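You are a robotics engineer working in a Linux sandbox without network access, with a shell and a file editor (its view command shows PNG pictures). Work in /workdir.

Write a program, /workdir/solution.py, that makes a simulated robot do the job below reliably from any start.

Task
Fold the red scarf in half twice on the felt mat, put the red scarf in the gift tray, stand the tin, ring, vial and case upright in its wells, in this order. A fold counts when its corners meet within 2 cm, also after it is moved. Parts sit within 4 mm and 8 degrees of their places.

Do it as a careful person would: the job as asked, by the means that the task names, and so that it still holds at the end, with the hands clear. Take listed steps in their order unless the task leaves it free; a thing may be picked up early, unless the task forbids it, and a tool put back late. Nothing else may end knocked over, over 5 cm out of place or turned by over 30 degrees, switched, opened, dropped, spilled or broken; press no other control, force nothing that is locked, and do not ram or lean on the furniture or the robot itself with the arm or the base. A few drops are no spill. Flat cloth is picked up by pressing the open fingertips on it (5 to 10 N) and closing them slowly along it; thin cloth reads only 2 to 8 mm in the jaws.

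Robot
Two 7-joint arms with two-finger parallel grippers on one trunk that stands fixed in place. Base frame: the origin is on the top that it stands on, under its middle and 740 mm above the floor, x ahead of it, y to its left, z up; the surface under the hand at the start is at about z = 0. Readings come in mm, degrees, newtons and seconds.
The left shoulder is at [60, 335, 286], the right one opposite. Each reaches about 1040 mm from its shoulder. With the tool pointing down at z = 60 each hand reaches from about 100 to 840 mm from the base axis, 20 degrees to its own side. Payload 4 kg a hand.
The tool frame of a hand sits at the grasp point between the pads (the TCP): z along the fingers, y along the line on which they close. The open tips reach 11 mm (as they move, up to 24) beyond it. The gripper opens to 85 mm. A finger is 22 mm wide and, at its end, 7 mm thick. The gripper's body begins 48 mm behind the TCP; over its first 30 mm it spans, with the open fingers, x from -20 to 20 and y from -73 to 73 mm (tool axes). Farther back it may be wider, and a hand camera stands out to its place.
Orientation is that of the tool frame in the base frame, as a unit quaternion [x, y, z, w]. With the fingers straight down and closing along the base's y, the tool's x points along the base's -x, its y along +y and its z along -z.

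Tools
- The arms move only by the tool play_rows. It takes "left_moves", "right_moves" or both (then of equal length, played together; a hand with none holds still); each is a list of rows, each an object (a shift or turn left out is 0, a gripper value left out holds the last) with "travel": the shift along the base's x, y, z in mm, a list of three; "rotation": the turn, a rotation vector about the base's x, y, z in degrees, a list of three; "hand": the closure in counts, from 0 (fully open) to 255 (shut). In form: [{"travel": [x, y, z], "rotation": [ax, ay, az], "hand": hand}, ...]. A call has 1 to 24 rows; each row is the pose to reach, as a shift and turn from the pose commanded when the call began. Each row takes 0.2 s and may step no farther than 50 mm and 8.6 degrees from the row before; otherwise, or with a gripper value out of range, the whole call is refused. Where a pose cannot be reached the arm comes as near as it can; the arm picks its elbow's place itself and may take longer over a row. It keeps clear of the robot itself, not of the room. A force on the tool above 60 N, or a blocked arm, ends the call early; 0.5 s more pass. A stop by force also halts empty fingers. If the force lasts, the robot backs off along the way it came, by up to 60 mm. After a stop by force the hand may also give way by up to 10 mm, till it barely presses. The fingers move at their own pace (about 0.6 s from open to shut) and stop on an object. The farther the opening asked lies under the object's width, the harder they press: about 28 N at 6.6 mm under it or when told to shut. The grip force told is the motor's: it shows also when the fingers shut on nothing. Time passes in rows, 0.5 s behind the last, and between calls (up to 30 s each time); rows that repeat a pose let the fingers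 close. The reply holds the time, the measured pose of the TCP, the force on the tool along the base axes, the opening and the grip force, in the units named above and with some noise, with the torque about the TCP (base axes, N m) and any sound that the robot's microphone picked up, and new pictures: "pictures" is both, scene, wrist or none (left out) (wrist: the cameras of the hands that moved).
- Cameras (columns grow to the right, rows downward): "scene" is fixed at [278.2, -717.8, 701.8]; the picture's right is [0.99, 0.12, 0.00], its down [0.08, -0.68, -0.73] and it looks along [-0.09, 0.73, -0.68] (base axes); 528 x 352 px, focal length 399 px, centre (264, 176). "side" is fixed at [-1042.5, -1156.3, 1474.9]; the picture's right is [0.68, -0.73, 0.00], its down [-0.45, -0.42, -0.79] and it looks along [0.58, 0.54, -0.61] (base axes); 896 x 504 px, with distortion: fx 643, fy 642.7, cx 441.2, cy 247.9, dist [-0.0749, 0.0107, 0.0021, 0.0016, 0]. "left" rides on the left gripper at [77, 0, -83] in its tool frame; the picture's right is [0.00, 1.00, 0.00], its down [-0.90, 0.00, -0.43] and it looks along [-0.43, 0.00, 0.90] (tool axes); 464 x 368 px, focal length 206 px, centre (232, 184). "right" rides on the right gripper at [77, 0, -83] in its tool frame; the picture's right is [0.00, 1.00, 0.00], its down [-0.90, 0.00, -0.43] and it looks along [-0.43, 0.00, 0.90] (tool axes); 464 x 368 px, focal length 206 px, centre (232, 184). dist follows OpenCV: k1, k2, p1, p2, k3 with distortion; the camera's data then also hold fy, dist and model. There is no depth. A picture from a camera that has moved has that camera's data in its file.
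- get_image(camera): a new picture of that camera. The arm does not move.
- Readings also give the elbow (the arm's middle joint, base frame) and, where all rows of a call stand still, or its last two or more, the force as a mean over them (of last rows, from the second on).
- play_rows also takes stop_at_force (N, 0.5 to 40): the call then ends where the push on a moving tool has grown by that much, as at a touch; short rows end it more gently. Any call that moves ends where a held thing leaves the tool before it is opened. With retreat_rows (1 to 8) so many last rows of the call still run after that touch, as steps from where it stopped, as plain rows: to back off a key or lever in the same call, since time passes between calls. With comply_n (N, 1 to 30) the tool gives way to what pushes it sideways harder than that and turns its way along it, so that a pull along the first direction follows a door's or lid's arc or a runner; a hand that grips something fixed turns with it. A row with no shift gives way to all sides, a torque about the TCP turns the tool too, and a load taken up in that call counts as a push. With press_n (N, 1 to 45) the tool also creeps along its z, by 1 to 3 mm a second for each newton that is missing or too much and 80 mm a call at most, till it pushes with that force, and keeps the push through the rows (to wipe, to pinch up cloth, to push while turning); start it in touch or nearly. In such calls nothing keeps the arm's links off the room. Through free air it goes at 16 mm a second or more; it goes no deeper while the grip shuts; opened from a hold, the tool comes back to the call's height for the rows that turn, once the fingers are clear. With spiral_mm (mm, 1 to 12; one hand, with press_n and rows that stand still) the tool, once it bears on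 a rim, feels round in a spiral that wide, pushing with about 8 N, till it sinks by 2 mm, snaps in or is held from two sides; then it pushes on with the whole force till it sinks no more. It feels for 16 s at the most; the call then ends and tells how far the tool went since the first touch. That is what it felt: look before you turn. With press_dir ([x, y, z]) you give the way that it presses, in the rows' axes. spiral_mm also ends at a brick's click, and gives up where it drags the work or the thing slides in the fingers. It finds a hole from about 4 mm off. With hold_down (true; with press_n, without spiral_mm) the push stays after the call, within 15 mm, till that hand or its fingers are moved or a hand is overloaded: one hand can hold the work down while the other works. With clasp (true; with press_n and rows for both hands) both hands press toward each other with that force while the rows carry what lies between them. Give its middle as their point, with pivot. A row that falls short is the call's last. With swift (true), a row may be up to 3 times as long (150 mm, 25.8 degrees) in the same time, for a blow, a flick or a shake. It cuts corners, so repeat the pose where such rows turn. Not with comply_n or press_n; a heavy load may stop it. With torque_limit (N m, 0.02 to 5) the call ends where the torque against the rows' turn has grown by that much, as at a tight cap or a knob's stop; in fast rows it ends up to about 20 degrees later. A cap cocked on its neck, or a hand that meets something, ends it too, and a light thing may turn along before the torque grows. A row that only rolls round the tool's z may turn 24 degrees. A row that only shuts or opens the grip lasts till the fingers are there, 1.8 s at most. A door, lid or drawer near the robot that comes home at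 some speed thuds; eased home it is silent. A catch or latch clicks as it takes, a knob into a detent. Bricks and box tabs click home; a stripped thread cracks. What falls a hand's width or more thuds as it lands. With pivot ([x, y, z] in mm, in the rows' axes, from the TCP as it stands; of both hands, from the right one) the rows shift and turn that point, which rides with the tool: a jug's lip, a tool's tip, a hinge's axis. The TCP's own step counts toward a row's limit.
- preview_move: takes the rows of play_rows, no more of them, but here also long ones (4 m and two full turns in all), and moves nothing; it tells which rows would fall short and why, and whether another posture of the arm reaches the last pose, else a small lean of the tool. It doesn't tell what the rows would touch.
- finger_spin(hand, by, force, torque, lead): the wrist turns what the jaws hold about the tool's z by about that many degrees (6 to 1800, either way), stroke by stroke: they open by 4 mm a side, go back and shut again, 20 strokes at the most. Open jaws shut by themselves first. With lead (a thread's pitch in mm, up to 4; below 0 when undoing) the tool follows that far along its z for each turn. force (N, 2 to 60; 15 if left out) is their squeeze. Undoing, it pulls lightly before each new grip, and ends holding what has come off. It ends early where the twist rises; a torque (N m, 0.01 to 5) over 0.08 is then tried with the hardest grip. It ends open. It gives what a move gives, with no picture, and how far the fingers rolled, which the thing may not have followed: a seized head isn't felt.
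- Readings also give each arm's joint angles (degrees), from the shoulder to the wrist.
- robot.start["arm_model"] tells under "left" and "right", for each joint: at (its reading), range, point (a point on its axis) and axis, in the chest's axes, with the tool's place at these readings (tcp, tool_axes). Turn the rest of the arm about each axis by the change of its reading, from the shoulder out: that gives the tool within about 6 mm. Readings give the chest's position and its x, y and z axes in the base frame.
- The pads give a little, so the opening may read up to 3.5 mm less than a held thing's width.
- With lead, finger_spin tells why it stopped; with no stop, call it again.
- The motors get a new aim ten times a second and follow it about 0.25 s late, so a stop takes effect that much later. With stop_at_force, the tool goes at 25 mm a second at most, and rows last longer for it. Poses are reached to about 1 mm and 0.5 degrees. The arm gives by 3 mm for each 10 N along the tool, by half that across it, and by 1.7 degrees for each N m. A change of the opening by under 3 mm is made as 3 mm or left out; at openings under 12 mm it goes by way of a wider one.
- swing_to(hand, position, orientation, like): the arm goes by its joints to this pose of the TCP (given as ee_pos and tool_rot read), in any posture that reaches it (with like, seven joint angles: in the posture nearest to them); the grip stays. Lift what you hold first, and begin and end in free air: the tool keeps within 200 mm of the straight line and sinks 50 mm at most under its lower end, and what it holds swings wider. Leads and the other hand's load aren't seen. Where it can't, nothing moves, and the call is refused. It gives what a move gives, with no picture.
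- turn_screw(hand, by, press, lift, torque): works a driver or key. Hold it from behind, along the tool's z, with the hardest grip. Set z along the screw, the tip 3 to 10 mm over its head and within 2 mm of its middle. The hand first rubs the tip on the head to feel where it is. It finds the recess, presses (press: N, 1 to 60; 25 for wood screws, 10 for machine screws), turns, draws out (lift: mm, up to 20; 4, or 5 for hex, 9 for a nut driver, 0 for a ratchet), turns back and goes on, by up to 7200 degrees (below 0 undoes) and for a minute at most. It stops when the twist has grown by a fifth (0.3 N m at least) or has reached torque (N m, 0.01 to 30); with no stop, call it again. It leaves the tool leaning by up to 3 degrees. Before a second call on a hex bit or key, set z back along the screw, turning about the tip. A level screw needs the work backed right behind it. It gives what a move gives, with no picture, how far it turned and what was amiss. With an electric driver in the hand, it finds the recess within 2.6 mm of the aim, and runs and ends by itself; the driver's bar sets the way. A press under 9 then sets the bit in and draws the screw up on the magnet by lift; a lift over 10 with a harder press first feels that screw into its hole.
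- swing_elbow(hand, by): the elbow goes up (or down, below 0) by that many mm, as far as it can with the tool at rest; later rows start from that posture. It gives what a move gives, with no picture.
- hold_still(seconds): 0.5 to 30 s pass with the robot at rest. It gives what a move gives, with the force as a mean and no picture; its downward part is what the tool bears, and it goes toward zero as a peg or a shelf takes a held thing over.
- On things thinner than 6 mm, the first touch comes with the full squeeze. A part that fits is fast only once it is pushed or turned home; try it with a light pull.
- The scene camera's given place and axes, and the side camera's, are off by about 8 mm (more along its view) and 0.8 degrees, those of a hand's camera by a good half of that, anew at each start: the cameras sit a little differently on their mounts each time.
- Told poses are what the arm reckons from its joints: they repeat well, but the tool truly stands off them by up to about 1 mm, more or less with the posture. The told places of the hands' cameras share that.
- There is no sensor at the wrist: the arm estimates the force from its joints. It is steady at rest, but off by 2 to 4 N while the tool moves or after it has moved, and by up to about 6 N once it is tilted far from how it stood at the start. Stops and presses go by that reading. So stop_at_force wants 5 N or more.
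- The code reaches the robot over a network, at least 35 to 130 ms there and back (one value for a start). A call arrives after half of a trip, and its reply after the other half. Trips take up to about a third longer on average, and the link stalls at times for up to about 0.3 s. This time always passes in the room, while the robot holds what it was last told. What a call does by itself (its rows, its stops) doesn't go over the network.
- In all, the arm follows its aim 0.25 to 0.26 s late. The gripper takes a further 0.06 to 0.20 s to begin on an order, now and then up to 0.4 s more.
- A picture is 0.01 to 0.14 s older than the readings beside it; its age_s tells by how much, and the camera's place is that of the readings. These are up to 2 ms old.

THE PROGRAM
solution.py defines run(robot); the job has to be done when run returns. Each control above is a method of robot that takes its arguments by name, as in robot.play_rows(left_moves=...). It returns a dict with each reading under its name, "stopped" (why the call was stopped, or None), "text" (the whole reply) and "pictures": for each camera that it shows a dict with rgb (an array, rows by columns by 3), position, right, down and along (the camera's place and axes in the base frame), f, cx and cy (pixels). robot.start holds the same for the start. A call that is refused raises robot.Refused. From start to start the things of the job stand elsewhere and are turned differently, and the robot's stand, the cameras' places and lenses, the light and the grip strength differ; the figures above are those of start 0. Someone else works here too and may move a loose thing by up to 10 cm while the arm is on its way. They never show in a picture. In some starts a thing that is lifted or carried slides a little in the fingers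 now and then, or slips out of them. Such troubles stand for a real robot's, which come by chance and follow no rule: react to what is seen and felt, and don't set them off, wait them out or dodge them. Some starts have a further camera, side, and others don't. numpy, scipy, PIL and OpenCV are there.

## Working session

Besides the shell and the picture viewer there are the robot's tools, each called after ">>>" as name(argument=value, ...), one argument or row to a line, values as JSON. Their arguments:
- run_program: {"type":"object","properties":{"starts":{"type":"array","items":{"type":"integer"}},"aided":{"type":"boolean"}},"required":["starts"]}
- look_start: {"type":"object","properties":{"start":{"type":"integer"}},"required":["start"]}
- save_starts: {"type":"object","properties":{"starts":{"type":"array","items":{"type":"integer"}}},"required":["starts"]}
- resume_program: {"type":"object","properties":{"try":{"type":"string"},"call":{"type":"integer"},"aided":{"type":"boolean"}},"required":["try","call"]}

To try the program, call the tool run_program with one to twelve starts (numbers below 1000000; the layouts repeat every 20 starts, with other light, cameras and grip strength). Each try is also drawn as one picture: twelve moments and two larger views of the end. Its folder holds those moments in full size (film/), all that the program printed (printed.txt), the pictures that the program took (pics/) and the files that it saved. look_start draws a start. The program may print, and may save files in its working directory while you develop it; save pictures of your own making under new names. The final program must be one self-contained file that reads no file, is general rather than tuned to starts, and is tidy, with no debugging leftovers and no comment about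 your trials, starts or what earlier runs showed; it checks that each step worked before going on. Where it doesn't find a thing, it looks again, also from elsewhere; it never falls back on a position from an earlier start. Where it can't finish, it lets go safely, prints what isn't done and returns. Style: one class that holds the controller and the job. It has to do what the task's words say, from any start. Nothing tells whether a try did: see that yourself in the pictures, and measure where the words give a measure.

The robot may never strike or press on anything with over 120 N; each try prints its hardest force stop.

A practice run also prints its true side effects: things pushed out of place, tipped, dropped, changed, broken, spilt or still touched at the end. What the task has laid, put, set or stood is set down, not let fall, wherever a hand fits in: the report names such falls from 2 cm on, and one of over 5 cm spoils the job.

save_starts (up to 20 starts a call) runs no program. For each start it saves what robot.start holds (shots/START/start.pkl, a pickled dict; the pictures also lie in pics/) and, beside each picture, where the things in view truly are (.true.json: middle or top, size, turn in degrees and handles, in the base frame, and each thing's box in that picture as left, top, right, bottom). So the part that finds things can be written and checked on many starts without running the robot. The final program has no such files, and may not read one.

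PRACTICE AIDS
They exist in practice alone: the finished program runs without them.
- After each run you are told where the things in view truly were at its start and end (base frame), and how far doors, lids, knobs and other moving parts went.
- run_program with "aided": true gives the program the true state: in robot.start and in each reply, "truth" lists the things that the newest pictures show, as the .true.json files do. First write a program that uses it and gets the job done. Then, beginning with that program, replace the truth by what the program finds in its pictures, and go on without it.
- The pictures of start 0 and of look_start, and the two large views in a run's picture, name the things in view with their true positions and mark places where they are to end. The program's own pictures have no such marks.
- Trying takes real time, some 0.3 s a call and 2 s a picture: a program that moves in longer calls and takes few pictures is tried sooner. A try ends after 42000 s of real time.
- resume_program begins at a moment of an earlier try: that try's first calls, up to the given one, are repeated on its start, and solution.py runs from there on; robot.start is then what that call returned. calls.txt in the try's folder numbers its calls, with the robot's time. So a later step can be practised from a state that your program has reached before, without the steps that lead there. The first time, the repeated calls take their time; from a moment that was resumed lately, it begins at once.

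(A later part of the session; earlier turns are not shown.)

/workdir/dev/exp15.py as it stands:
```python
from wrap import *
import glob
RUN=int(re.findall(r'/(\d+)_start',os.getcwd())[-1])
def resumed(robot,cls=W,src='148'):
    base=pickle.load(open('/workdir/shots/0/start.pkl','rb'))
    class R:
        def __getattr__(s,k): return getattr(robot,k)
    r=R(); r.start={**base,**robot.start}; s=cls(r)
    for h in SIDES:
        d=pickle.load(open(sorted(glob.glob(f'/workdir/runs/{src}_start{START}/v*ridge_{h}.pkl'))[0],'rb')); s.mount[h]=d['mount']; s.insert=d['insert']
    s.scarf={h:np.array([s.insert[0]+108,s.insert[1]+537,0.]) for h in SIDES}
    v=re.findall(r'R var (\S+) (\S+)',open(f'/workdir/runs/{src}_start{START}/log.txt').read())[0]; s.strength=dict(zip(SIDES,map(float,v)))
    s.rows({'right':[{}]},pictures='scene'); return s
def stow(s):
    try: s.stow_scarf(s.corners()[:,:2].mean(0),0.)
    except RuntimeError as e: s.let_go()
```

```bash
cd /workdir && wc -l dev/*.py && cat dev/p0_head.py dev/p3_cloth.py
```

```text
    20 dev/asym.py
   125 dev/base.py
     3 dev/build.py
     3 dev/cloth_wrapper.py
  1115 dev/core.py
  1047 dev/core_057.py
  1063 dev/core_148.py
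     7 dev/crop.py
    33 dev/dbg.py
    20 dev/ds.py
    23 dev/ev.py
    10 dev/ev2.py
    17 dev/ev3.py
    21 dev/ev4.py
    45 dev/ex.py
   142 dev/exp.py
    55 dev/exp10.py
    73 dev/exp11.py
    45 dev/exp12.py
    53 dev/exp13.py
   112 dev/exp14.py
    16 dev/exp15.py
    25 dev/exp16.py
     9 dev/exp17.py
   120 dev/exp2.py
    20 dev/exp3.py
    27 dev/exp4.py
    29 dev/exp5.py
    31 dev/exp6.py
    55 dev/exp7.py
    41 dev/exp8.py
    53 dev/exp9.py
    13 dev/flips.py
   112 dev/fold.py
     3 dev/full_wrapper.py
    82 dev/lib.py
    73 dev/p0_head.py
   187 dev/p1_motion.py
   276 dev/p2_vision.py
   326 dev/p3_cloth.py
   253 dev/p4_parts.py
    11 dev/pin.py
    43 dev/sim.py
    47 dev/sim2.py
    13 dev/t1.py
    26 dev/t2.py
    24 dev/t3.py
    43 dev/t4.py
    15 dev/t5.py
    18 dev/tc.py
    31 dev/tv1.py
    67 dev/vis0.py
    13 dev/viz.py
   100 dev/wrap.py
  6234 total
"""Fold the red scarf twice, lay it in the gift tray and stand four parts in the tray's wells.

Lengths are in mm, angles in degrees, forces in newtons, all in the base frame unless said otherwise.
A hand's yaw is 0 with its camera toward -x and its jaws closing along y; its tilt leans it toward its camera.
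The pose of a thing is (x, y, z of its foot, roll, pitch, yaw).
"""
import cv2
import numpy as np
from scipy.ndimage import map_coordinates, maximum_filter
from scipy.optimize import least_squares
from scipy.spatial.transform import Rotation as Rot

SIDES = {"left": 1, "right": -1}
UP = np.array([0.0, 0.0, 1.0])
DOWN = Rot.from_quat([0, 1, 0, 0])
WRIST = 309.0                   # from the TCP back to the wrist's centre
NEAR, FAR = 258.0, 712.0        # distances of the wrist from the shoulder at which the arm works well

SCARF, MAT = 360.0, 3.5         # side of the scarf, height at which it lies
PINCH, HALF = 164.5, 162.0      # from the scarf's middle to each hand when it pinches, and when it carries
FLIP = (    # the second fold's arc about the middle of the first crease: bearing, elevation, radius, roll of the hand
    (89, 15, 163, 1), (85, 27, 163, 4), (76, 38, 165, 12), (62, 44, 167, 24), (42, 45, 172, 39), (20, 44, 180, 49),
    (0, 43, 187, 52), (-17, 42, 191, 42), (-32, 38, 194, 34), (-45, 34, 195, 24), (-55, 28, 194, 17),
    (-64, 22, 188, 12), (-73, 17, 177, 8), (-90, 7, 163, 0))
LEAD = 25.0                     # the hand turns this far ahead of that arc, so that the inner layer comes along
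SPAN, BIAS = 32.0, 5.0          # opening of the jaws for that pinch, and their turn against the edge
HANG = 200.0                    # height of the fingertips when the folded scarf hangs from them
LAY = ((70, 185, 0), (62, 150, 0), (23, 111, -5), (-31, 52, -12), (-55, 15, -15))     # across the bay: run, height, roll
INSERT_TOP, WELL_FLOOR = 16.0, 8.0
BAY = 147.0                     # from the row of wells to the middle of the tray's free bay
PARTS = {                       # width, height, place of the well along the row; in the order of the task
    "tin": (50.0, 25.0, 74.0),
    "ring": (32.0, 26.0, 16.5),
    "vial": (23.0, 42.0, -27.5),
    "case": (44.0, 29.0, -77.0),
}
OPEN_BY = 16.0                  # the jaws come down this much wider than the part
HOVERS = (110.0, 55.0)          # heights over the grasp from which a part is looked at
CARRY = 44.0                    # least height of a carried part's foot

# Pictures are read in three tones: log brightness, log red over green and log blue over green.
LIGHT, RED, BLUE = np.eye(3)
FELT = 0.11 * RED - 0.07 * BLUE         # the mat's colour, to which all pictures are balanced
CUES = {    # the tone in which a part stands out, that patch's size and height, and its ranges of red and blue
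    "tin": (RED + BLUE, 20.0, 25.0, (0.04, 0.65), (-0.14, 0.22)),
    "ring": (-LIGHT, 9.0, 26.0, (0.11, 1.2), (-1.3, -0.08)),
    "vial": (-RED - 0.5 * BLUE, 8.0, 24.0, (-1.0, 0.15), (-1.5, -0.2)),
    "case": (BLUE - RED, 24.0, 22.0, (-0.8, -0.04), (0.15, 1.2)),
}
LIKELY = 0.42                   # share of a part's edges that must show from afar, to go and look closer
SURE = {"tin": 0.45, "ring": 0.7, "vial": 0.48, "case": 0.62}       # the share that must show from close by
HIGH = {"tin": 3.2, "ring": 6.5, "vial": 4.0, "case": 3.2}          # a part that seems this high sits on the well's rim


class Job:
    """Controller and job. A step that cannot be done raises RuntimeError, which work() reports."""

    def __init__(self, robot):
        self.robot = robot
        self.now = robot.start
        self.model = {s: {k: np.array(v, float) for k, v in robot.start["arm_model"][s].items()} for s in SIDES}
        self.chest = np.array(robot.start["chest position"], float)
        self.chest_axes = np.array(robot.start["chest axes"], float).T
        self.shoulder = {s: self.chest + self.chest_axes @ (self.model[s]["point"][0] * (1, 1, 0)) for s in SIDES}
        self.mount = {s: np.zeros(6) for s in SIDES}
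        self.cast = {}
        self.strength = {}
        self.scarf = {}
        self.insert = None
        self.loose = {}
        self.astray = None
        self.done = []

    # ------------------------------------------------------------------ finding the work

    def survey(self):
        """Finds the scarf and the tray, and learns from the scarf's hem how each camera sits on its hand."""
        self.grip(SIDES, 0, 0)
        self.strength = {side: self.now[side + "_grip_force"] for side in SIDES}
        for side in SIDES:
            self.rise(side, 330.0)
        self.grip(SIDES, 85.0)
        for side, sign in SIDES.items():
            if not self.swing(side, *self.leaning(side, [380.0, sign * 270.0, 400.0], 180.0)):
                raise RuntimeError(f"the {side} hand cannot get over the table")
        views = {side: [self.look(side)] for side in SIDES}
        square = self.flat_scarf(views["left"] + views["right"])
        for side, point in (("left", (420, 100)), ("left", (420, 480)), ("right", (420, -100)), ("right", (420, -480))):
            if square is None:
                views[side] += filter(None, [self.view_from(side, point, 400.0, 180.0)])
                square = self.flat_scarf(views[side][-1:])
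        if square is None:
            raise RuntimeError("the flat scarf is not in sight")
        self.scarf = {side: square for side in SIDES}
        self.park("right")
        for side in SIDES:
            self.study_scarf(side, views[side])
            self.park(side)
        self.find_tray(self.mounted(views["right"][0], self.mount["right"]))

    def study_scarf(self, side, views):
        sign = SIDES[side]
        for _ in range(3):
            middle, angle = self.scarf[side][:2], self.scarf[side][2]
            for offset, z, yaw, reach in (((0, 0), 340, 180, 590), ((0, 150), 200, 180 + 90 * sign, 620),
                                          ((110, 160), 140, 180, 660), ((-90, 120), 220, 180 - 90 * sign, 620)):
                point = self.within(side, middle + self.turned([offset[0], sign * offset[1]], angle), 220, reach)
                views = views + list(filter(None, [self.view_from(side, point, z, yaw + angle)]))
            mount, square, error = self.calibrate(views, self.scarf[side])
            if error < 1.5 and len(views) > 2:
                self.mount[side], self.scarf[side] = mount, square
                return
            views, self.scarf[side] = [], square
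        raise RuntimeError("the views of the scarf do not agree")

    def find_tray(self, view=None):
        """Finds the insert from above, then measures its wells from two sides."""
        rough = view and self.find_insert(view)
        for point in ((380, -200), (330, -450), (250, -650), (520, -400)):
            if rough is None:
                view = self.view_from("right", point, 380.0, 180.0)
                rough = view and self.find_insert(view)
        if rough is None:
            raise RuntimeError("the gift tray is not in sight")
        self.insert = rough

    # ------------------------------------------------------------------ handling cloth

    def press(self, rows, force):
        self.rows(rows, press_n=force, press_dir=[0, 0, -1])

    def shut(self, sides):
        """Shuts the jaws on cloth. Jaws that stall on the mat are eased off it until they bite."""
        self.grip(sides, 0)
        for _ in range(4):
            sides = [side for side in sides if self.now[side + "_grip_force"] < 0.7 * self.strength[side]]
            if sides:
                self.rows({side: [{"travel": [0, 0, 2.0], "hand": 255}] * 4 for side in sides})

    def squeeze(self, sides, start, end, force, rows=1):
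        """Changes the opening while the fingertips stay pressed on the mat."""
        self.press({side: [{"hand": self.counts(w), "travel": [0, 0, self.tip(w) - self.tip(start)]}
                           for w in np.linspace(start, end, rows + 1)[1:]] for side in sides}, force)

    def ridge(self, side, outward):
        """How deep the hem is notched between the fingers, as it is where the cloth has risen between them."""
        view = self.look(side)
        along, out = np.meshgrid(np.arange(-36.0, 37.0), np.arange(-5.0, 40.0, 0.5), indexing="ij")
        points = self.pos(side)[:2] + self.turned(np.dstack([out, along]), outward)
        tones = self.sample(view["tones"], self.project(view, np.dstack([points, np.full(out.shape, MAT)])))
        hem, along = np.where((tones[..., 1] > 0.55) & (tones[..., 2] > -0.3), out, -5.0).max(1), along[:, 0]
        beside = np.abs(along) > 20
        return (np.polyval(np.polyfit(along[beside], hem[beside], 1), along) - hem)[np.abs(along) < 8].max()

    def pinch(self, spots, angle):
        """Presses the open fingertips on at each hand's spot by an edge and closes them on a ridge of cloth."""
        empty = list(spots)
        force = float(np.clip(1.45 * np.mean(list(self.strength.values())), 22, 42))    # more would slow the jaws
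        for attempt in range(4):
            landing = MAT + 1.3 + self.tip(SPAN)
            turn = {side: self.tool(angle + 180 + 90 * SIDES[side] + BIAS + 2 * attempt) for side in empty}
            if not self.move({side: [(np.r_[spots[side], landing + above], turn[side]) for above in (20, 0)]
                              for side in empty}, grip=SPAN):
                raise RuntimeError("the fingers cannot get down to the scarf")
            self.press({side: [{}] * 4 for side in empty}, force)
            self.squeeze(empty, SPAN, 15.0, force)
            self.press({side: [{}] * 3 for side in empty}, 8.0)
            risen = [side for side in empty if self.ridge(side, angle + 90 * SIDES[side]) > 2.3 or attempt > 1]
            flat = [side for side in empty if side not in risen]
            if risen:
                self.squeeze(risen, 15.0, 4.5, 8.0)
                self.shut(risen)
            if flat:
                self.squeeze(flat, 15.0, SPAN, 6.0, rows=4)
            empty = flat + [side for side in risen if self.width(side) < 1.0]
            if not empty:
                return
            self.move({side: [self.pos(side) + 20 * UP] for side in empty})
        raise RuntimeError("the fingers get no hold of the scarf")

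    def carry_cloth(self, paths, step):
        """Moves hands that hold cloth. A stop for a lost load counts only if the jaws are empty too."""
        rows = self.spaced(paths, step)
        for _ in range(4):
            arrived = self.follow(rows)
            if min(self.width(side) for side in paths) < 0.25:
                raise RuntimeError("the scarf slipped out of the fingers")
            if arrived:
                return
            side = next(iter(paths))
            passed = int(np.argmin([np.linalg.norm(row[side][0] - self.pos(side)) for row in rows]))
            rows = self.spaced({side: [row[side] for row in rows[passed:]] for side in paths}, 49.0)
        raise RuntimeError("the hands cannot carry the scarf on")

    def cloth_outline(self, view, z):
        """The scarf's outline on the level z."""
        contours = cv2.findContours(self.cloth(view), cv2.RETR_EXTERNAL, cv2.CHAIN_APPROX_NONE)[0]
        if not contours or len(contours[0]) < 40:
            raise RuntimeError("the scarf is not where it was laid")
        return self.ground(view, contours[0][:, 0].astype(float), z)

    @staticmethod
    def corner(outline, signs):
        """Where the outermost edges meet at the corner that points along these signs of x and y."""
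        points = outline * signs
        tip = points[points.sum(1).argmax()]
        return points[np.linalg.norm(points - tip, axis=1) < 25].max(0) * signs

    def fold_once(self):
        """Lifts the scarf by the middles of two opposite edges and lays it down halved. Both hands keep hold."""
        middle, angle = self.scarf["left"][:2], self.scarf["left"][2]
        spots = {side: self.scarf[side][:2] + self.turned([0, sign * PINCH], self.scarf[side][2])
                 for side, sign in SIDES.items()}
        for side, sign in SIDES.items():
            if not self.travel(side, np.r_[spots[side], 130.0], self.tool(angle + 180 + 90 * sign)):
                raise RuntimeError("the scarf's edge is out of reach")
        self.pinch(spots, angle)

        def both(waypoints):
            """Poses of the hands for places of the crease's middle; they lean back, about the crease."""
            paths = {side: [] for side in SIDES}
            for point, z, lean in waypoints:
                turn = Rot.from_rotvec(np.r_[self.heading(angle - 90), 0] * np.radians(lean))
                for side, sign in SIDES.items():
                    place = np.r_[point + self.turned([0, sign * HALF], angle), z - 20] + 20 * turn.apply(UP)
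                    paths[side].append((place, turn * self.tool(angle + 180 + 90 * sign)))
            return paths

        hang = middle + self.turned([590.0 - middle[0], np.clip(100.0 - middle[1], -25, 110)], angle)
        self.carry_cloth(both([(middle, 100, 0), (middle, 235, 5), (hang, 235, 20)]), 35.0)
        self.rows({side: [{}] * 5 for side in SIDES})
        back = -self.heading(angle)
        self.carry_cloth(both([(hang + back * run, z, lean) for run, z, lean in
                               ((30, 222, 20), (55, 190, 20), (255, 50, 3), (280, 36, 0))]), 25.0)
        return hang + back * 280, angle

    def fold_again(self, crease, angle):
        """The left hand turns its end of the crease over onto the other one. Gives the open corner, roughly."""
        def at(x, y, z):
            return np.r_[crease + self.turned([x, y], angle), z]

        self.grip(["right"], 26.0)
        self.move({"right": [at(-5, -HALF, 110)]})
        half = self.turned(self.outline_from(at(150, -100, 240), angle) - crease, -angle)
        far, near = self.corner(half, (1, 1)), self.corner(half, (1, -1))
        shift = np.clip(self.flip_shift(far, near), -25, 25)
        self.travel("right", *self.leaning("right", at(110, -HALF - 300, 240), 180.0))
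        path = []
        for bearing, elevation, radius, roll in FLIP:
            out, up = radius * self.heading(elevation)
            rot = (Rot.from_rotvec(np.r_[self.heading(bearing + angle), 0] * np.radians(roll))
                   * self.tool(180.0 + angle + bearing - LEAD * self.heading(bearing)[0]))
            point = at(*(out * self.heading(bearing) + shift * (90 - bearing) / 180), MAT + 0.5 + up)
            path.append((point - 16 * rot.apply(UP), rot))
        self.carry_cloth({"left": path}, 25.0)
        self.grip(["left"], 26.0)
        self.move({"left": [self.pos("left") + 70 * UP]})
        return at(*near, 0)[:2]

    def outline_from(self, pos, angle):
        view = self.view_from("right", self.within("right", pos[:2], 250, 660), pos[2], 180.0 + angle)
        if view is None:
            raise RuntimeError("the right hand cannot get over the scarf to look at it")
        return self.cloth_outline(view, MAT + 1)

    def flip_shift(self, far, near):
        """Where the hand has to end so that the far corners come down just past the near ones: lifting draws them in."""
        ahead, aside = near[0] - far[0] + 8.5, far[1] + near[1]
        return 0.8 * ahead, 0.8 * (aside - ahead)

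    def open_edge(self, corner, angle):
        """The open corner of the twice folded scarf, and from there the end of the edge where the creases lie."""
        self.rise("left", 130.0)
        self.travel("left", *self.leaning("left", np.r_[corner + self.turned([-130, 260], angle), 200.0], 270.0 + angle))
        outline = self.turned(self.outline_from(np.r_[corner + self.turned([-110, 20], angle), 160.0], angle), -angle)
        corner = self.corner(outline, (1, -1))
        x, y = (outline - corner).T
        end = x[y < 45].min() + 3
        return self.turned(corner, angle), np.array([end, y[x < end + 40].min()])

    def raise_edge(self, corner, angle):
        """The left hand takes the two creases and lifts the edge, so that the four corners rise from the mat."""
        def at(x, y, z):
            return np.r_[corner + self.turned([x, y], angle), z]

        def jaws(width, above=0.0):
            return at(end[0] + depth - width / 2, end[1] + 15, MAT + 2.5 + above + self.tip(width))

        scrape = Rot.from_rotvec(np.r_[self.heading(angle - 90), 0] * np.radians(2))        # the outer finger is lower
        for depth in (48.0, 58.0, 68.0):
            corner, end = self.open_edge(corner, angle)
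            span = depth + 14
            if not (self.travel("right", at(-55, -125, 130), self.tool(70.0 + angle, 14.0))
                    and self.travel("left", jaws(span, 70), scrape * self.tool(270.0 + angle), grip=span)
                    and self.move({"left": [jaws(span, 15), jaws(span, 1)]}, step=25.0)):
                raise RuntimeError("the hands cannot get at the folded scarf")
            self.press({"left": [{}] * 4}, 8.0)
            self.press({"left": [{"hand": self.counts(w), "travel": (jaws(w) - jaws(span)).tolist()}
                                 for w in np.linspace(span, 7, 8)[1:]]}, 8.0)
            self.shut(["left"])
            start, outward = self.pos("left"), np.r_[self.heading(225.0 + angle), 0]
            arm = (start - at(0, 0, 0)) @ outward
            path = [(start + (arm + 16 * f) * (self.heading(63 * f) @ [outward, UP]) - arm * outward,
                     self.tool(270.0 + angle + 17 * f, 12 * f)) for f in np.linspace(0, 1, 7)]
            self.move({"left": path[1:]}, step=15.0)
            bare = at(0, 0, MAT) + np.pad(self.turned(np.mgrid[-130:-70:3, 8:26:3].reshape(2, -1).T, angle), [(0, 0), (0, 1)])
            view = self.look("right")
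            if self.width("left") > 0.25 and self.red_share(view, bare) < 0.3:
                outline = self.cloth_outline(view, 13.0)
                return outline[np.argmax(outline @ self.heading(angle - 45))]
            self.move({"left": path[::-1]}, step=15.0)
            self.grip(["left"], 30.0)
        raise RuntimeError("the fingers do not get both creases of the scarf")

    def red_share(self, view, points):
        tones = self.sample(view["tones"], self.project(view, points))
        return np.mean((tones[:, 1] > 0.65) & (tones[:, 2] > -0.25))

    def take_corners(self, corner, angle):
        """The right hand closes on the four raised corners, its lower finger gliding in under them."""
        inward, aside = np.r_[self.heading(135.0 + angle), 0], np.r_[self.heading(225.0 + angle), 0]
        lean = Rot.from_rotvec(np.cross(UP, aside) * np.radians(20))
        rot = lean * self.tool(135.0 + angle, 44.0)

        def jaws(width, above=0.0):
            lower = np.r_[corner, MAT + 11 + above] + 36 * inward + 0.6 * width * aside
            return lower - lean.apply(aside) * width / 2 - rot.apply(UP) * self.tip(width)

        if not self.move({"right": [(jaws(56, 70) - 50 * inward, rot), jaws(56, 25) - 25 * inward, jaws(56)]},
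                         step=25.0, grip=56.0):
            raise RuntimeError("the right hand cannot get at the scarf's corners")
        self.rows({"right": [{"hand": self.counts(w), "travel": (jaws(w) - jaws(56)).tolist()}
                             for w in (46, 36, 26, 16, 6, 0)]})
        if self.width("right") < 1.0:
            raise RuntimeError("the fingers get no hold of the scarf's corners")

    def abreast(self, middle, z, bearing, half, roll):
        """Poses of the hands that hold an edge of this bearing. They lean apart, and farther where their reach asks."""
        along, across = np.r_[self.heading(bearing), 0], np.r_[self.heading(bearing - 90), 0]
        poses = {}
        for side, least, most in (("left", 22, 41), ("right", 5, 33)):
            tip = np.r_[middle, z] + SIDES[side] * half * along
            tilts, rolls = np.radians(np.mgrid[least:most, -40:41].reshape(2, -1, 1))
            wrists = tip + (WRIST + self.tip(0)) * (SIDES[side] * np.sin(tilts) * along
                                                    + np.cos(tilts) * (np.sin(rolls) * across + np.cos(rolls) * UP))
            reach = np.linalg.norm(wrists - self.shoulder[side], axis=1)
            room = np.min([np.linalg.norm((wrists - post)[:, :2], axis=1)
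                           for post in (self.chest, *self.shoulder.values())], 0)
            cramp = np.max([NEAR - reach, reach - FAR, 200 - room, 0 * reach], 0)
            best = np.argmin(cramp + ((rolls - np.radians(roll)) ** 2 + tilts ** 2)[:, 0] * 30)
            rot = (Rot.from_rotvec(along * rolls[best]) * Rot.from_rotvec(-SIDES[side] * across * tilts[best])
                   * self.tool(bearing + 45 + 45 * SIDES[side]))
            poses[side] = tip - self.tip(0) * rot.apply(UP), rot
        return poses

    def stow_scarf(self, corner, angle):
        """Both hands lift the folded scarf by its open edge and lay it flat in the bay."""
        def carry(stations, step):
            poses = [self.abreast(middle, z, bearing, half, roll) for middle, z, bearing, roll in stations]
            self.carry_cloth({side: [pose[side] for pose in poses] for side in SIDES}, step)

        self.take_corners(self.raise_edge(corner, angle), angle)
        left, right = (self.pos(side) + self.tip(0) * self.ori(side).apply(UP) for side in SIDES)
        half, bearing = np.linalg.norm(left - right) / 2 + 2, self.bearing(left - right) % 360
        start = (left + right)[:2] / 2 + 35 * self.heading(bearing - 90)
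        carry([((start + (left + right)[:2] / 2) / 2, 115, bearing, 0), (start, HANG, bearing, 0)], 25.0)
        ahead, square = self.heading(self.insert[5]), 90.0 + self.insert[5]
        bay = self.insert[:2] + self.turned([0, BAY - 12], self.insert[5])
        way = bay + LAY[0][0] * ahead - start
        carry([(start + way * f, HANG, bearing + (square - bearing) * min(1, 1.5 * f), 0)
               for f in np.linspace(0, 1, 9)[1:]], 30.0)
        self.rows({side: [{}] * 4 for side in SIDES})
        carry([(bay + run * ahead, z, square, roll) for run, z, roll in LAY], 18.0)
        self.release(square)
        view = self.view_from("right", self.within("right", bay, 260, 640), 220.0, 180.0)
        x, y = self.in_tray_frame(self.cloth_outline(view, 10.0)).T
        self.report_bay(x, y)
        if np.abs(x).max() > 118 or np.abs(y - BAY).max() > 118:
            raise RuntimeError("the scarf does not lie inside the tray's bay")

    def release(self, square):
        """Lets go of the open edge, which stays standing up, and strokes its corner flat with shut fingertips."""
        held = (self.pos("right") + self.tip(0) * self.ori("right").apply(UP))[:2]
        self.grip(SIDES, 12, 22)
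        self.move({side: [self.pos(side) - 45 * self.ori(side).apply(UP)] for side in SIDES}, step=12.0)
        self.rise("left", 130.0)
        self.park("left")
        stroke = [np.r_[held + self.turned([x, y], self.insert[5]), z]
                  for x, y, z in ((28, 4, 55), (24, 2, 13), (-5, -4, 10), (-30, -8, 10), (-28, -8, 60))]
        _, rot = self.leaning("right", stroke[3] + self.tip(0) * UP, square)
        fingers = rot.apply(UP)
        path = [(point - self.tip(0) * fingers + 10 * np.linalg.norm(fingers[:2]) * UP, rot) for point in stroke]
        if not (self.move({"right": path[:1]}, grip=0.0) and self.move({"right": path[1:]}, step=12.0)):
            raise RuntimeError("the fingers cannot smooth the scarf's corner")
        self.rise("right", 130.0)

    def report_bay(self, x, y):
        pass
```

```bash
cd /workdir && cat dev/p1_motion.py dev/exp17.py; cat /tmp/variant; cat dev/wrap.py dev/cloth_wrapper.py
```

```text
    # ------------------------------------------------------------------ readings and kinematics

    def call(self, name, **args):
        self.now = getattr(self.robot, name)(**args)
        return self.now

    def pos(self, side):
        return np.array(self.now[side + "_ee_pos"], float)

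    def ori(self, side):
        return Rot.from_quat(self.now[side + "_tool_rot"])

    def width(self, side):
        return float(self.now[side + "_width"])

    @staticmethod
    def tool(yaw, tilt=0.0):
        return Rot.from_euler("z", yaw, degrees=True) * DOWN * Rot.from_euler("y", -tilt, degrees=True)

    @staticmethod
    def counts(width):
        return int(round(np.clip(255 * (1 - width / 85.0), 0, 255)))

    @staticmethod
    def tip(width):
        """How far the fingertips reach beyond the TCP at this opening."""
        return 24.0 - 13.0 * (width / 85.0) ** 2

    def wrist(self, side, pos, rot):
        """The wrist's centre, seen from the shoulder."""
        return pos - WRIST * rot.apply(UP) - self.shoulder[side]

    def strain(self, side, pos, rot):
        """How far the wrist would be outside the room in which the arm works well."""
        reach = self.wrist(side, pos, rot)
        distance = np.linalg.norm(reach)
        return max(0.0, NEAR - distance, distance - FAR, 190.0 - np.linalg.norm(reach[:2]))

    def leaning(self, side, pos, yaw, toward=None):
        """The pose at pos that leans no more than its reach asks, along the arm or along the bearing given."""
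        pos = np.array(pos, float)
        toward = self.bearing(pos - self.shoulder[side]) if toward is None else toward
        hinge = np.r_[self.heading(toward + 90), 0]
        turns = [Rot.from_rotvec(hinge * np.radians(lean)) * self.tool(yaw) for lean in sorted(range(-36, 37), key=abs)]
        return pos, min(turns, key=lambda rot: self.strain(side, pos, rot))

    def within(self, side, point, least, most):
        """The point, shifted along the arm until it lies between these distances from the shoulder."""
        out = point - self.shoulder[side][:2]
        return point + out * (np.clip(np.linalg.norm(out), least, most) / np.linalg.norm(out) - 1)

    def chain(self, side, joints):
        """TCP, tool axes, and a point and the axis of each joint."""
        model = self.model[side]
        turn, shift = self.chest_axes, self.chest
        points, axes = np.empty((7, 3)), np.empty((7, 3))
        steps = Rot.from_rotvec(model["axis"] * np.radians(joints - model["at"])[:, None]).as_matrix()
        for i in range(7):
            points[i] = turn @ model["point"][i] + shift
            axes[i] = turn @ model["axis"][i]
            turn = turn @ steps[i]
            shift = points[i] - turn @ model["point"][i]
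        return turn @ model["tcp"] + shift, turn @ model["tool_axes"].T, points, axes

    def posture(self, side, pos, rot):
        """Joint angles that reach a pose with the elbow up, or None."""
        model, goal = self.model[side], rot.as_matrix()
        low, high = model["range"].T + np.array([[1.5], [-1.5]])
        joints = np.array([self.bearing(self.wrist(side, pos, rot)) * np.sign(model["axis"][0][2]), 25, 0, 100, 0, 55, 0])
        _, facing, _, axes = self.chain(side, joints)
        twist = Rot.from_matrix(goal @ facing.T).as_quat()
        joints[6] = (np.degrees(2 * np.arctan2(twist[:3] @ axes[6], twist[3])) + 180) % 360 - 180
        for step in range(60):
            joints = np.clip(joints, low, high)
            tcp, facing, points, axes = self.chain(side, joints)
            error = np.r_[(pos - tcp) / 300.0, Rot.from_matrix(goal @ facing.T).as_rotvec()]
            if step > 5 and np.abs(error).max() < 2e-3:
                return joints
            jacobian = np.vstack([np.cross(axes, tcp - points).T / 300.0, axes.T])
            inverse = jacobian.T @ np.linalg.inv(jacobian @ jacobian.T + 2e-3 * np.eye(6))
            upright = -0.3 * np.radians(joints) * (np.arange(7) == 2) * (step < 25)
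            change = inverse @ error + upright - inverse @ (jacobian @ upright)
            joints = joints + np.degrees(change * min(1.0, 0.4 / max(np.abs(change).max(), 1e-9)))
        return None

    def stance(self, side, pos, rot):
        """A pose as the wrist's radius and bearing about the shoulder, height, unwrapped yaw and the hand's lean."""
        reach = self.wrist(side, pos, rot)
        _, _, z, w = (DOWN.inv() * rot).as_quat()
        bearing = self.bearing(reach)
        yaw = bearing + (-np.degrees(2 * np.arctan2(z, w)) - bearing) % 360
        lean = np.degrees((self.tool(yaw).inv() * rot).as_rotvec())
        return np.r_[np.linalg.norm(reach[:2]), bearing, pos[2], yaw, lean[:2]]

    def from_stance(self, side, stance):
        radius, bearing, z, yaw = stance[:4]
        rot = self.tool(yaw) * Rot.from_rotvec(np.radians(np.r_[stance[4:], 0]))
        return np.r_[self.shoulder[side][:2] + radius * self.heading(bearing) + WRIST * rot.apply(UP)[:2], z], rot

    # ------------------------------------------------------------------ moving

    def rows(self, rows, **options):
        return self.call("play_rows", **{side + "_moves": r for side, r in rows.items()}, **options)

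    def grip(self, sides, *widths):
        self.rows({side: [{"hand": self.counts(w)} for w in widths] for side in sides})

    def spaced(self, paths, step):
        """Rows of poses through the waypoints of each hand; a waypoint is a position or (position, rotation)."""
        last = {side: (self.pos(side), self.ori(side)) for side in paths}
        rows = []
        for waypoints in zip(*paths.values()):
            goal = {s: w if isinstance(w, tuple) else (w, last[s][1]) for s, w in zip(paths, waypoints)}
            legs = {s: (goal[s][0] - last[s][0], (goal[s][1] * last[s][1].inv()).as_rotvec()) for s in paths}
            count = max(1, *(int(np.ceil(max(np.linalg.norm(shift) / step, np.degrees(np.linalg.norm(turn)) / 8.0)))
                             for shift, turn in legs.values()))
            rows += [{s: (last[s][0] + f * shift, Rot.from_rotvec(f * turn) * last[s][1])
                      for s, (shift, turn) in legs.items()} for f in np.arange(1, count + 1) / count]
            last = goal
        return rows

    def near(self, side, pos, rot, distance=6.0):
        return (np.linalg.norm(self.pos(side) - pos) < distance
                and np.degrees((rot * self.ori(side).inv()).magnitude()) < distance / 2)

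    def follow(self, rows, grip=None, **options):
        """Plays rows of poses; tells whether the hands got through them."""
        hand = {} if grip is None else {"hand": self.counts(grip)}
        while rows:
            batch, rows = rows[:24], rows[24:]
            moves = {}
            for side in batch[0]:
                here, back = self.pos(side), self.ori(side).inv()
                moves[side] = [{"travel": (row[side][0] - here).tolist(),
                                "rotation": np.degrees((row[side][1] * back).as_rotvec()).tolist(), **hand}
                               for row in batch]
            if self.rows(moves, **options)["stopped"] or not all(self.near(s, *p, 8.0) for s, p in batch[-1].items()):
                return False
            rows = rows and self.spaced({side: [row[side] for row in rows] for side in rows[0]}, 49.0)
        return True

    def move(self, paths, step=45.0, **options):
        return self.follow(self.spaced(paths, step), **options)

    def swing(self, side, pos, rot):
        """Goes by the joints, to an elbow-up posture where there is one."""
        like = self.posture(side, pos, rot)
        try:
            self.call("swing_to", hand=side, position=pos.tolist(), orientation=rot.as_quat().tolist(),
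                      **({} if like is None else {"like": like.tolist()}))
        except self.robot.Refused:
            return False
        return self.near(side, pos, rot)

    def orbit(self, side, pos, rot, step=40.0):
        """Poses round the shoulder, the way that keeps the wrist within its reach and its range of turn."""
        start, end = self.stance(side, self.pos(side), self.ori(side)), self.stance(side, pos, rot)
        span = end - start
        length = np.linalg.norm([span[0], np.radians(span[1]) * max(start[0], end[0]), span[2]])
        count = int(max(length / step, np.linalg.norm(span[3:]) / 7.5)) + 1
        return [self.from_stance(side, start + span * (k + 1) / count) for k in range(count)]

    def travel(self, side, pos, rot, **options):
        """Takes an empty hand through free air."""
        if self.move({side: self.orbit(side, pos, rot)}, step=48.0, **options):
            return True
        self.rise(side, 200.0)
        return (self.swing(side, np.r_[pos[:2], max(pos[2], 160.0)], rot)
                and self.move({side: [(pos, rot)]}, **options))

    def rise(self, side, z, **options):
        if self.pos(side)[2] < z - 3:
            self.move({side: [np.r_[self.pos(side)[:2], z]]}, **options)

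    def view_from(self, side, point, z, yaw):
        """A view from a pose in free air, or None where the hand does not get there."""
        if self.travel(side, *self.leaning(side, np.r_[point, z], yaw), grip=85.0):
            return self.look(side)
        return None

    def park(self, side):
        """Takes a hand up and over to its own side of the scarf."""
        sign = SIDES[side]
        aside = sign * max(335.0, sign * self.scarf[side][1] + 200.0)
        if not self.travel(side, *self.leaning(side, [350.0, aside, 360.0], 180.0), grip=85.0):
            raise RuntimeError(f"the {side} hand cannot get out of the way")

from exp15 import *
def tips(s,name):
    C=s.corners(); D=max(np.linalg.norm(C[i]-C[j]) for i in range(4) for j in range(i))
    log('R',name,ri(np.c_[C[:,:2]-s.ref,C[:,2]]),'max',round(D),'top',s.truth['red scarf']['top_z'],'F',ri(s.now['left_contact_force']))
def go(s,d,step=5.,**k):
    s.move({'left':[s.pos('left')+d]},step=step,**k); tips(s,ri(d))
def run(robot):
    s=resumed(robot,src='177'); s.ref=s.corners()[2,:2]; tips(s,'start'); K=s.pos('left')
    exec(open('/tmp/variant').read())
s.grip(['left'],26.); tips(s,'open'); go(s,[0,0,40],20.)
s.move({'left':[np.r_[K[:2]+[45,0],50.]]},grip=0.); s.move({'left':[np.r_[K[:2]+[45,0],31.]]},step=8.)
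s.press({'left':[{}]*3},5.); tips(s,'pressed z%.1f'%(s.pos('left')[2]-24))
for k in range(3): go(s,[-6,0,0],3.)
go(s,[0,0,30],10.)
"""Logging subclass for practice runs; the truth is only written down, never used."""
import os,time,pickle,sys,traceback,numpy as np
from PIL import Image
import core
from core import *
_f=open('log.txt','w')
def log(*a): _f.write(' '.join(str(x) for x in a)+'\n'); _f.flush()
import re
START=int((re.findall(r'start(\d+)',os.getcwd()) or [0])[-1])
def ri(v): return str(np.round(np.array(v,float)).astype(int).tolist()).replace(' ','')
def r1(v): return str(np.round(np.array(v,float),1).tolist()).replace(' ','')
NAMES=dict(tin='hair pin tin',ring='wooden scarf ring',vial='glitter vial',case='brooch case')
SKIP={'call','rows','follow','move','press','grip','travel','round_shoulder','swing','rise','view_from','look','carry_cloth','carry','<listcomp>','<dictcomp>','<genexpr>'}
class W(Job):
    n=0
    def __init__(s,robot):
        super().__init__(robot); s.truth={}; s.note(robot.start); s.last={}
    def note(s,o):
        for x in o.get('truth',[]) or []: s.truth[x['name']+('_top' if 'top' in x else '')]=dict(x,n=s.n)
    def tag(s):
        f=sys._getframe(2)
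        while f.f_code.co_name in SKIP: f=f.f_back
        return f.f_code.co_name
    def call(s,name,**k):
        t=time.time(); s.n+=1; tag=s.tag()
        try: o=super().call(name,**k)
        except s.robot.Refused as e:
            log(f'[{s.n} {tag} {name}] REFUSED',e); raise
        line=f"[{s.n} {tag} {name.replace('play_rows','')}] r{time.time()-t:.0f} t={o.get('clock')}"
        for h in SIDES:
            if h+'_moves' in k or k.get('hand')==h: line+=f" {h[0]}{r1(o[h+'_ee_pos'])} F{ri(o[h+'_contact_force'])} w{o[h+'_width']} g{o[h+'_grip_force']:.0f} q{ri(o[h+'_joint angles'])}"
        s.note(o)
        for x in o.get('truth',[]) or []:
            if x['name']=='red scarf': d=f" S{ri(x['own_corners'])} top{x['top_z']:.0f} op{x['lies_open']}"
            elif x['name'] in NAMES.values() or (x['name']=='gift tray' and 'centre' in x): d=f" {x['name'].split()[-1]}{ri(x['centre'])}y{x['yaw']:.0f}t{x['tilt']:.0f}"
            else: continue
            if s.last.get(x['name'])!=d: line+=d; s.last[x['name']]=d
        log(line,*[l for l in o['text'].split('\n') if not l.startswith(('clock','left_','right_','chest','left joints allow','right joints allow','left mean','right mean','picture'))])
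        for cam,p in (o.get('pictures') or {}).items():
            f=f'v{s.n:03d}_{tag}_{cam}'; Image.fromarray(np.asarray(p['rgb'],np.uint8)).save(f+'.png')
            pickle.dump({**{a:b for a,b in p.items() if a!='rgb'},'ee':o.get(cam+'_ee_pos'),'rot':o.get(cam+'_tool_rot'),'w':o.get(cam+'_width'),'truth':s.truth,'mount':s.mount.get(cam),'cast':s.cast.get(cam),'insert':s.insert,'done':list(s.done),'astray':s.astray},open(f+'.pkl','wb'))
        return o
    def corners(s): return np.array(s.truth['red scarf']['own_corners']) if 'red scarf' in s.truth else None
    def spread(s,name,ref=None):
        C=s.corners()
        if C is None: return
        t=s.truth['red scarf']; D=max(np.linalg.norm(C[i]-C[j]) for i in range(4) for j in range(i))
        log('R',name,ri(C[:,:2]-(C[:,:2].mean(0) if ref is None else ref)),'z',ri(C[:,2]),'max',round(D),'top',round(t['top_z']),'op',t['lies_open'])
    def study_scarf(s,side,views):
        super().study_scarf(side,views); log('R scarf',side,r1(s.scarf[side]),'mount',r1(s.mount[side]))
    def ridge(s,h,o):
        r=super().ridge(h,o); log('R ridge',h,round(r,1),s.width(h)); return r
    def pinch(s,spots,*a):
        log('R var',s.strength['left'],s.strength['right']); super().pinch(spots,*a); log('R pinch',[s.width(h) for h in spots],'g',[s.now[h+'_grip_force'] for h in spots])
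    def intool(s,name):
        C=s.corners()
        if C is None: return
        T=s.ori('right').inv().apply(C-s.pos('right')); D=max(np.linalg.norm(C[i]-C[j]) for i in range(4) for j in range(i))
        log('R',name,ri(T[:,[0,2]]),'max',round(D),'w',s.width('left'),s.width('right'),'mid',ri(np.array(s.truth['red scarf']['centre'])-(s.pos('left')+s.pos('right'))/2))
    def open_edge(s,*a):
        r=super().open_edge(*a); s.spread('flip '+ri(r[1]),r[0]); s.c=r[0]; return r
    def red_share(s,*a):
        r=super().red_share(*a); s.spread(f'lifted {r:.2f} w{s.width("left")}',s.c); return r
    def take_corners(s,*a):
        log('R lifted tip',ri(a[0]-s.c))
        super().take_corners(*a); s.intool('held')
    def release(s,*a):
        s.intool('laid'); super().release(*a)
    def report_bay(s,x,y): log('R bay',ri([x.min(),x.max(),y.min()-BAY,y.max()-BAY]))
    def cloth_only(s):
        try:
            s.survey(); O,a=s.fold_once(); s.stow_scarf(s.fold_again(O,a),a)
        except (RuntimeError,s.robot.Refused) as e: s.let_go(); print(e)
    def fold_once(s):
        O,a=super().fold_once(); C=s.corners()
        if C is not None: log('R lay1',ri(C[:,0]-O[0]),'d',ri((C[0]-C[3])[:2]),ri((C[1]-C[2])[:2]))
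        return O,a
    def flip_shift(s,far,near,*a):
        r=super().flip_shift(far,near,*a); log('R seen',r1(far),r1(near),'shift',r1(r)); return r
    def stow_scarf(s,*a):
        try: super().stow_scarf(*a)
        finally: s.spread('tray')
    def study_wells(s):
        v=super().study_wells(); tr=s.truth.get('gift tray'); out=[]
        for name in PARTS:
            t=s.truth.get(NAMES[name])
            if t and tr and (name in s.done or name==s.astray): out.append(f"{name}{'+' if name in s.done else '-'}{ri(np.array(t['centre'])-np.r_[tr['centre'][:2]+s.turned([PARTS[name][2],-107],tr['yaw']+90),8+PARTS[name][1]/2])}t{t['tilt']:.0f}")
        log('R wells',r1(s.insert[[0,1,5]]),*out); return v
    def plan(s,name,*a):
        r=super().plan(name,*a); log('R plan',name,ri(a[0][:2]),ri(r)); return r
    def report(s,name,expected,pose,support):
        t=s.truth.get(NAMES[name])
        log('R',sys._getframe(1).f_code.co_name,name,'seen',r1((pose-expected)[:3]) if pose is not None else None,round(support,2),*(['true',r1(np.array(t['centre'])-[0,0,PARTS[name][1]/2]-expected[:3]),'tilt',t['tilt']] if t else []))
    def let_go(s):
        log('R FAIL',traceback.format_exc().strip().split('\n')[-1]); super().let_go()
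    def parts_only(s):
        try:
            s.survey(); s.stand_parts()
            s.rise('right',220.)
        except (RuntimeError,s.robot.Refused) as e: s.let_go(); print(e)
import sys; sys.path.insert(0,'/workdir/dev')
from wrap import *
def run(robot): W(robot).cloth_only()
```

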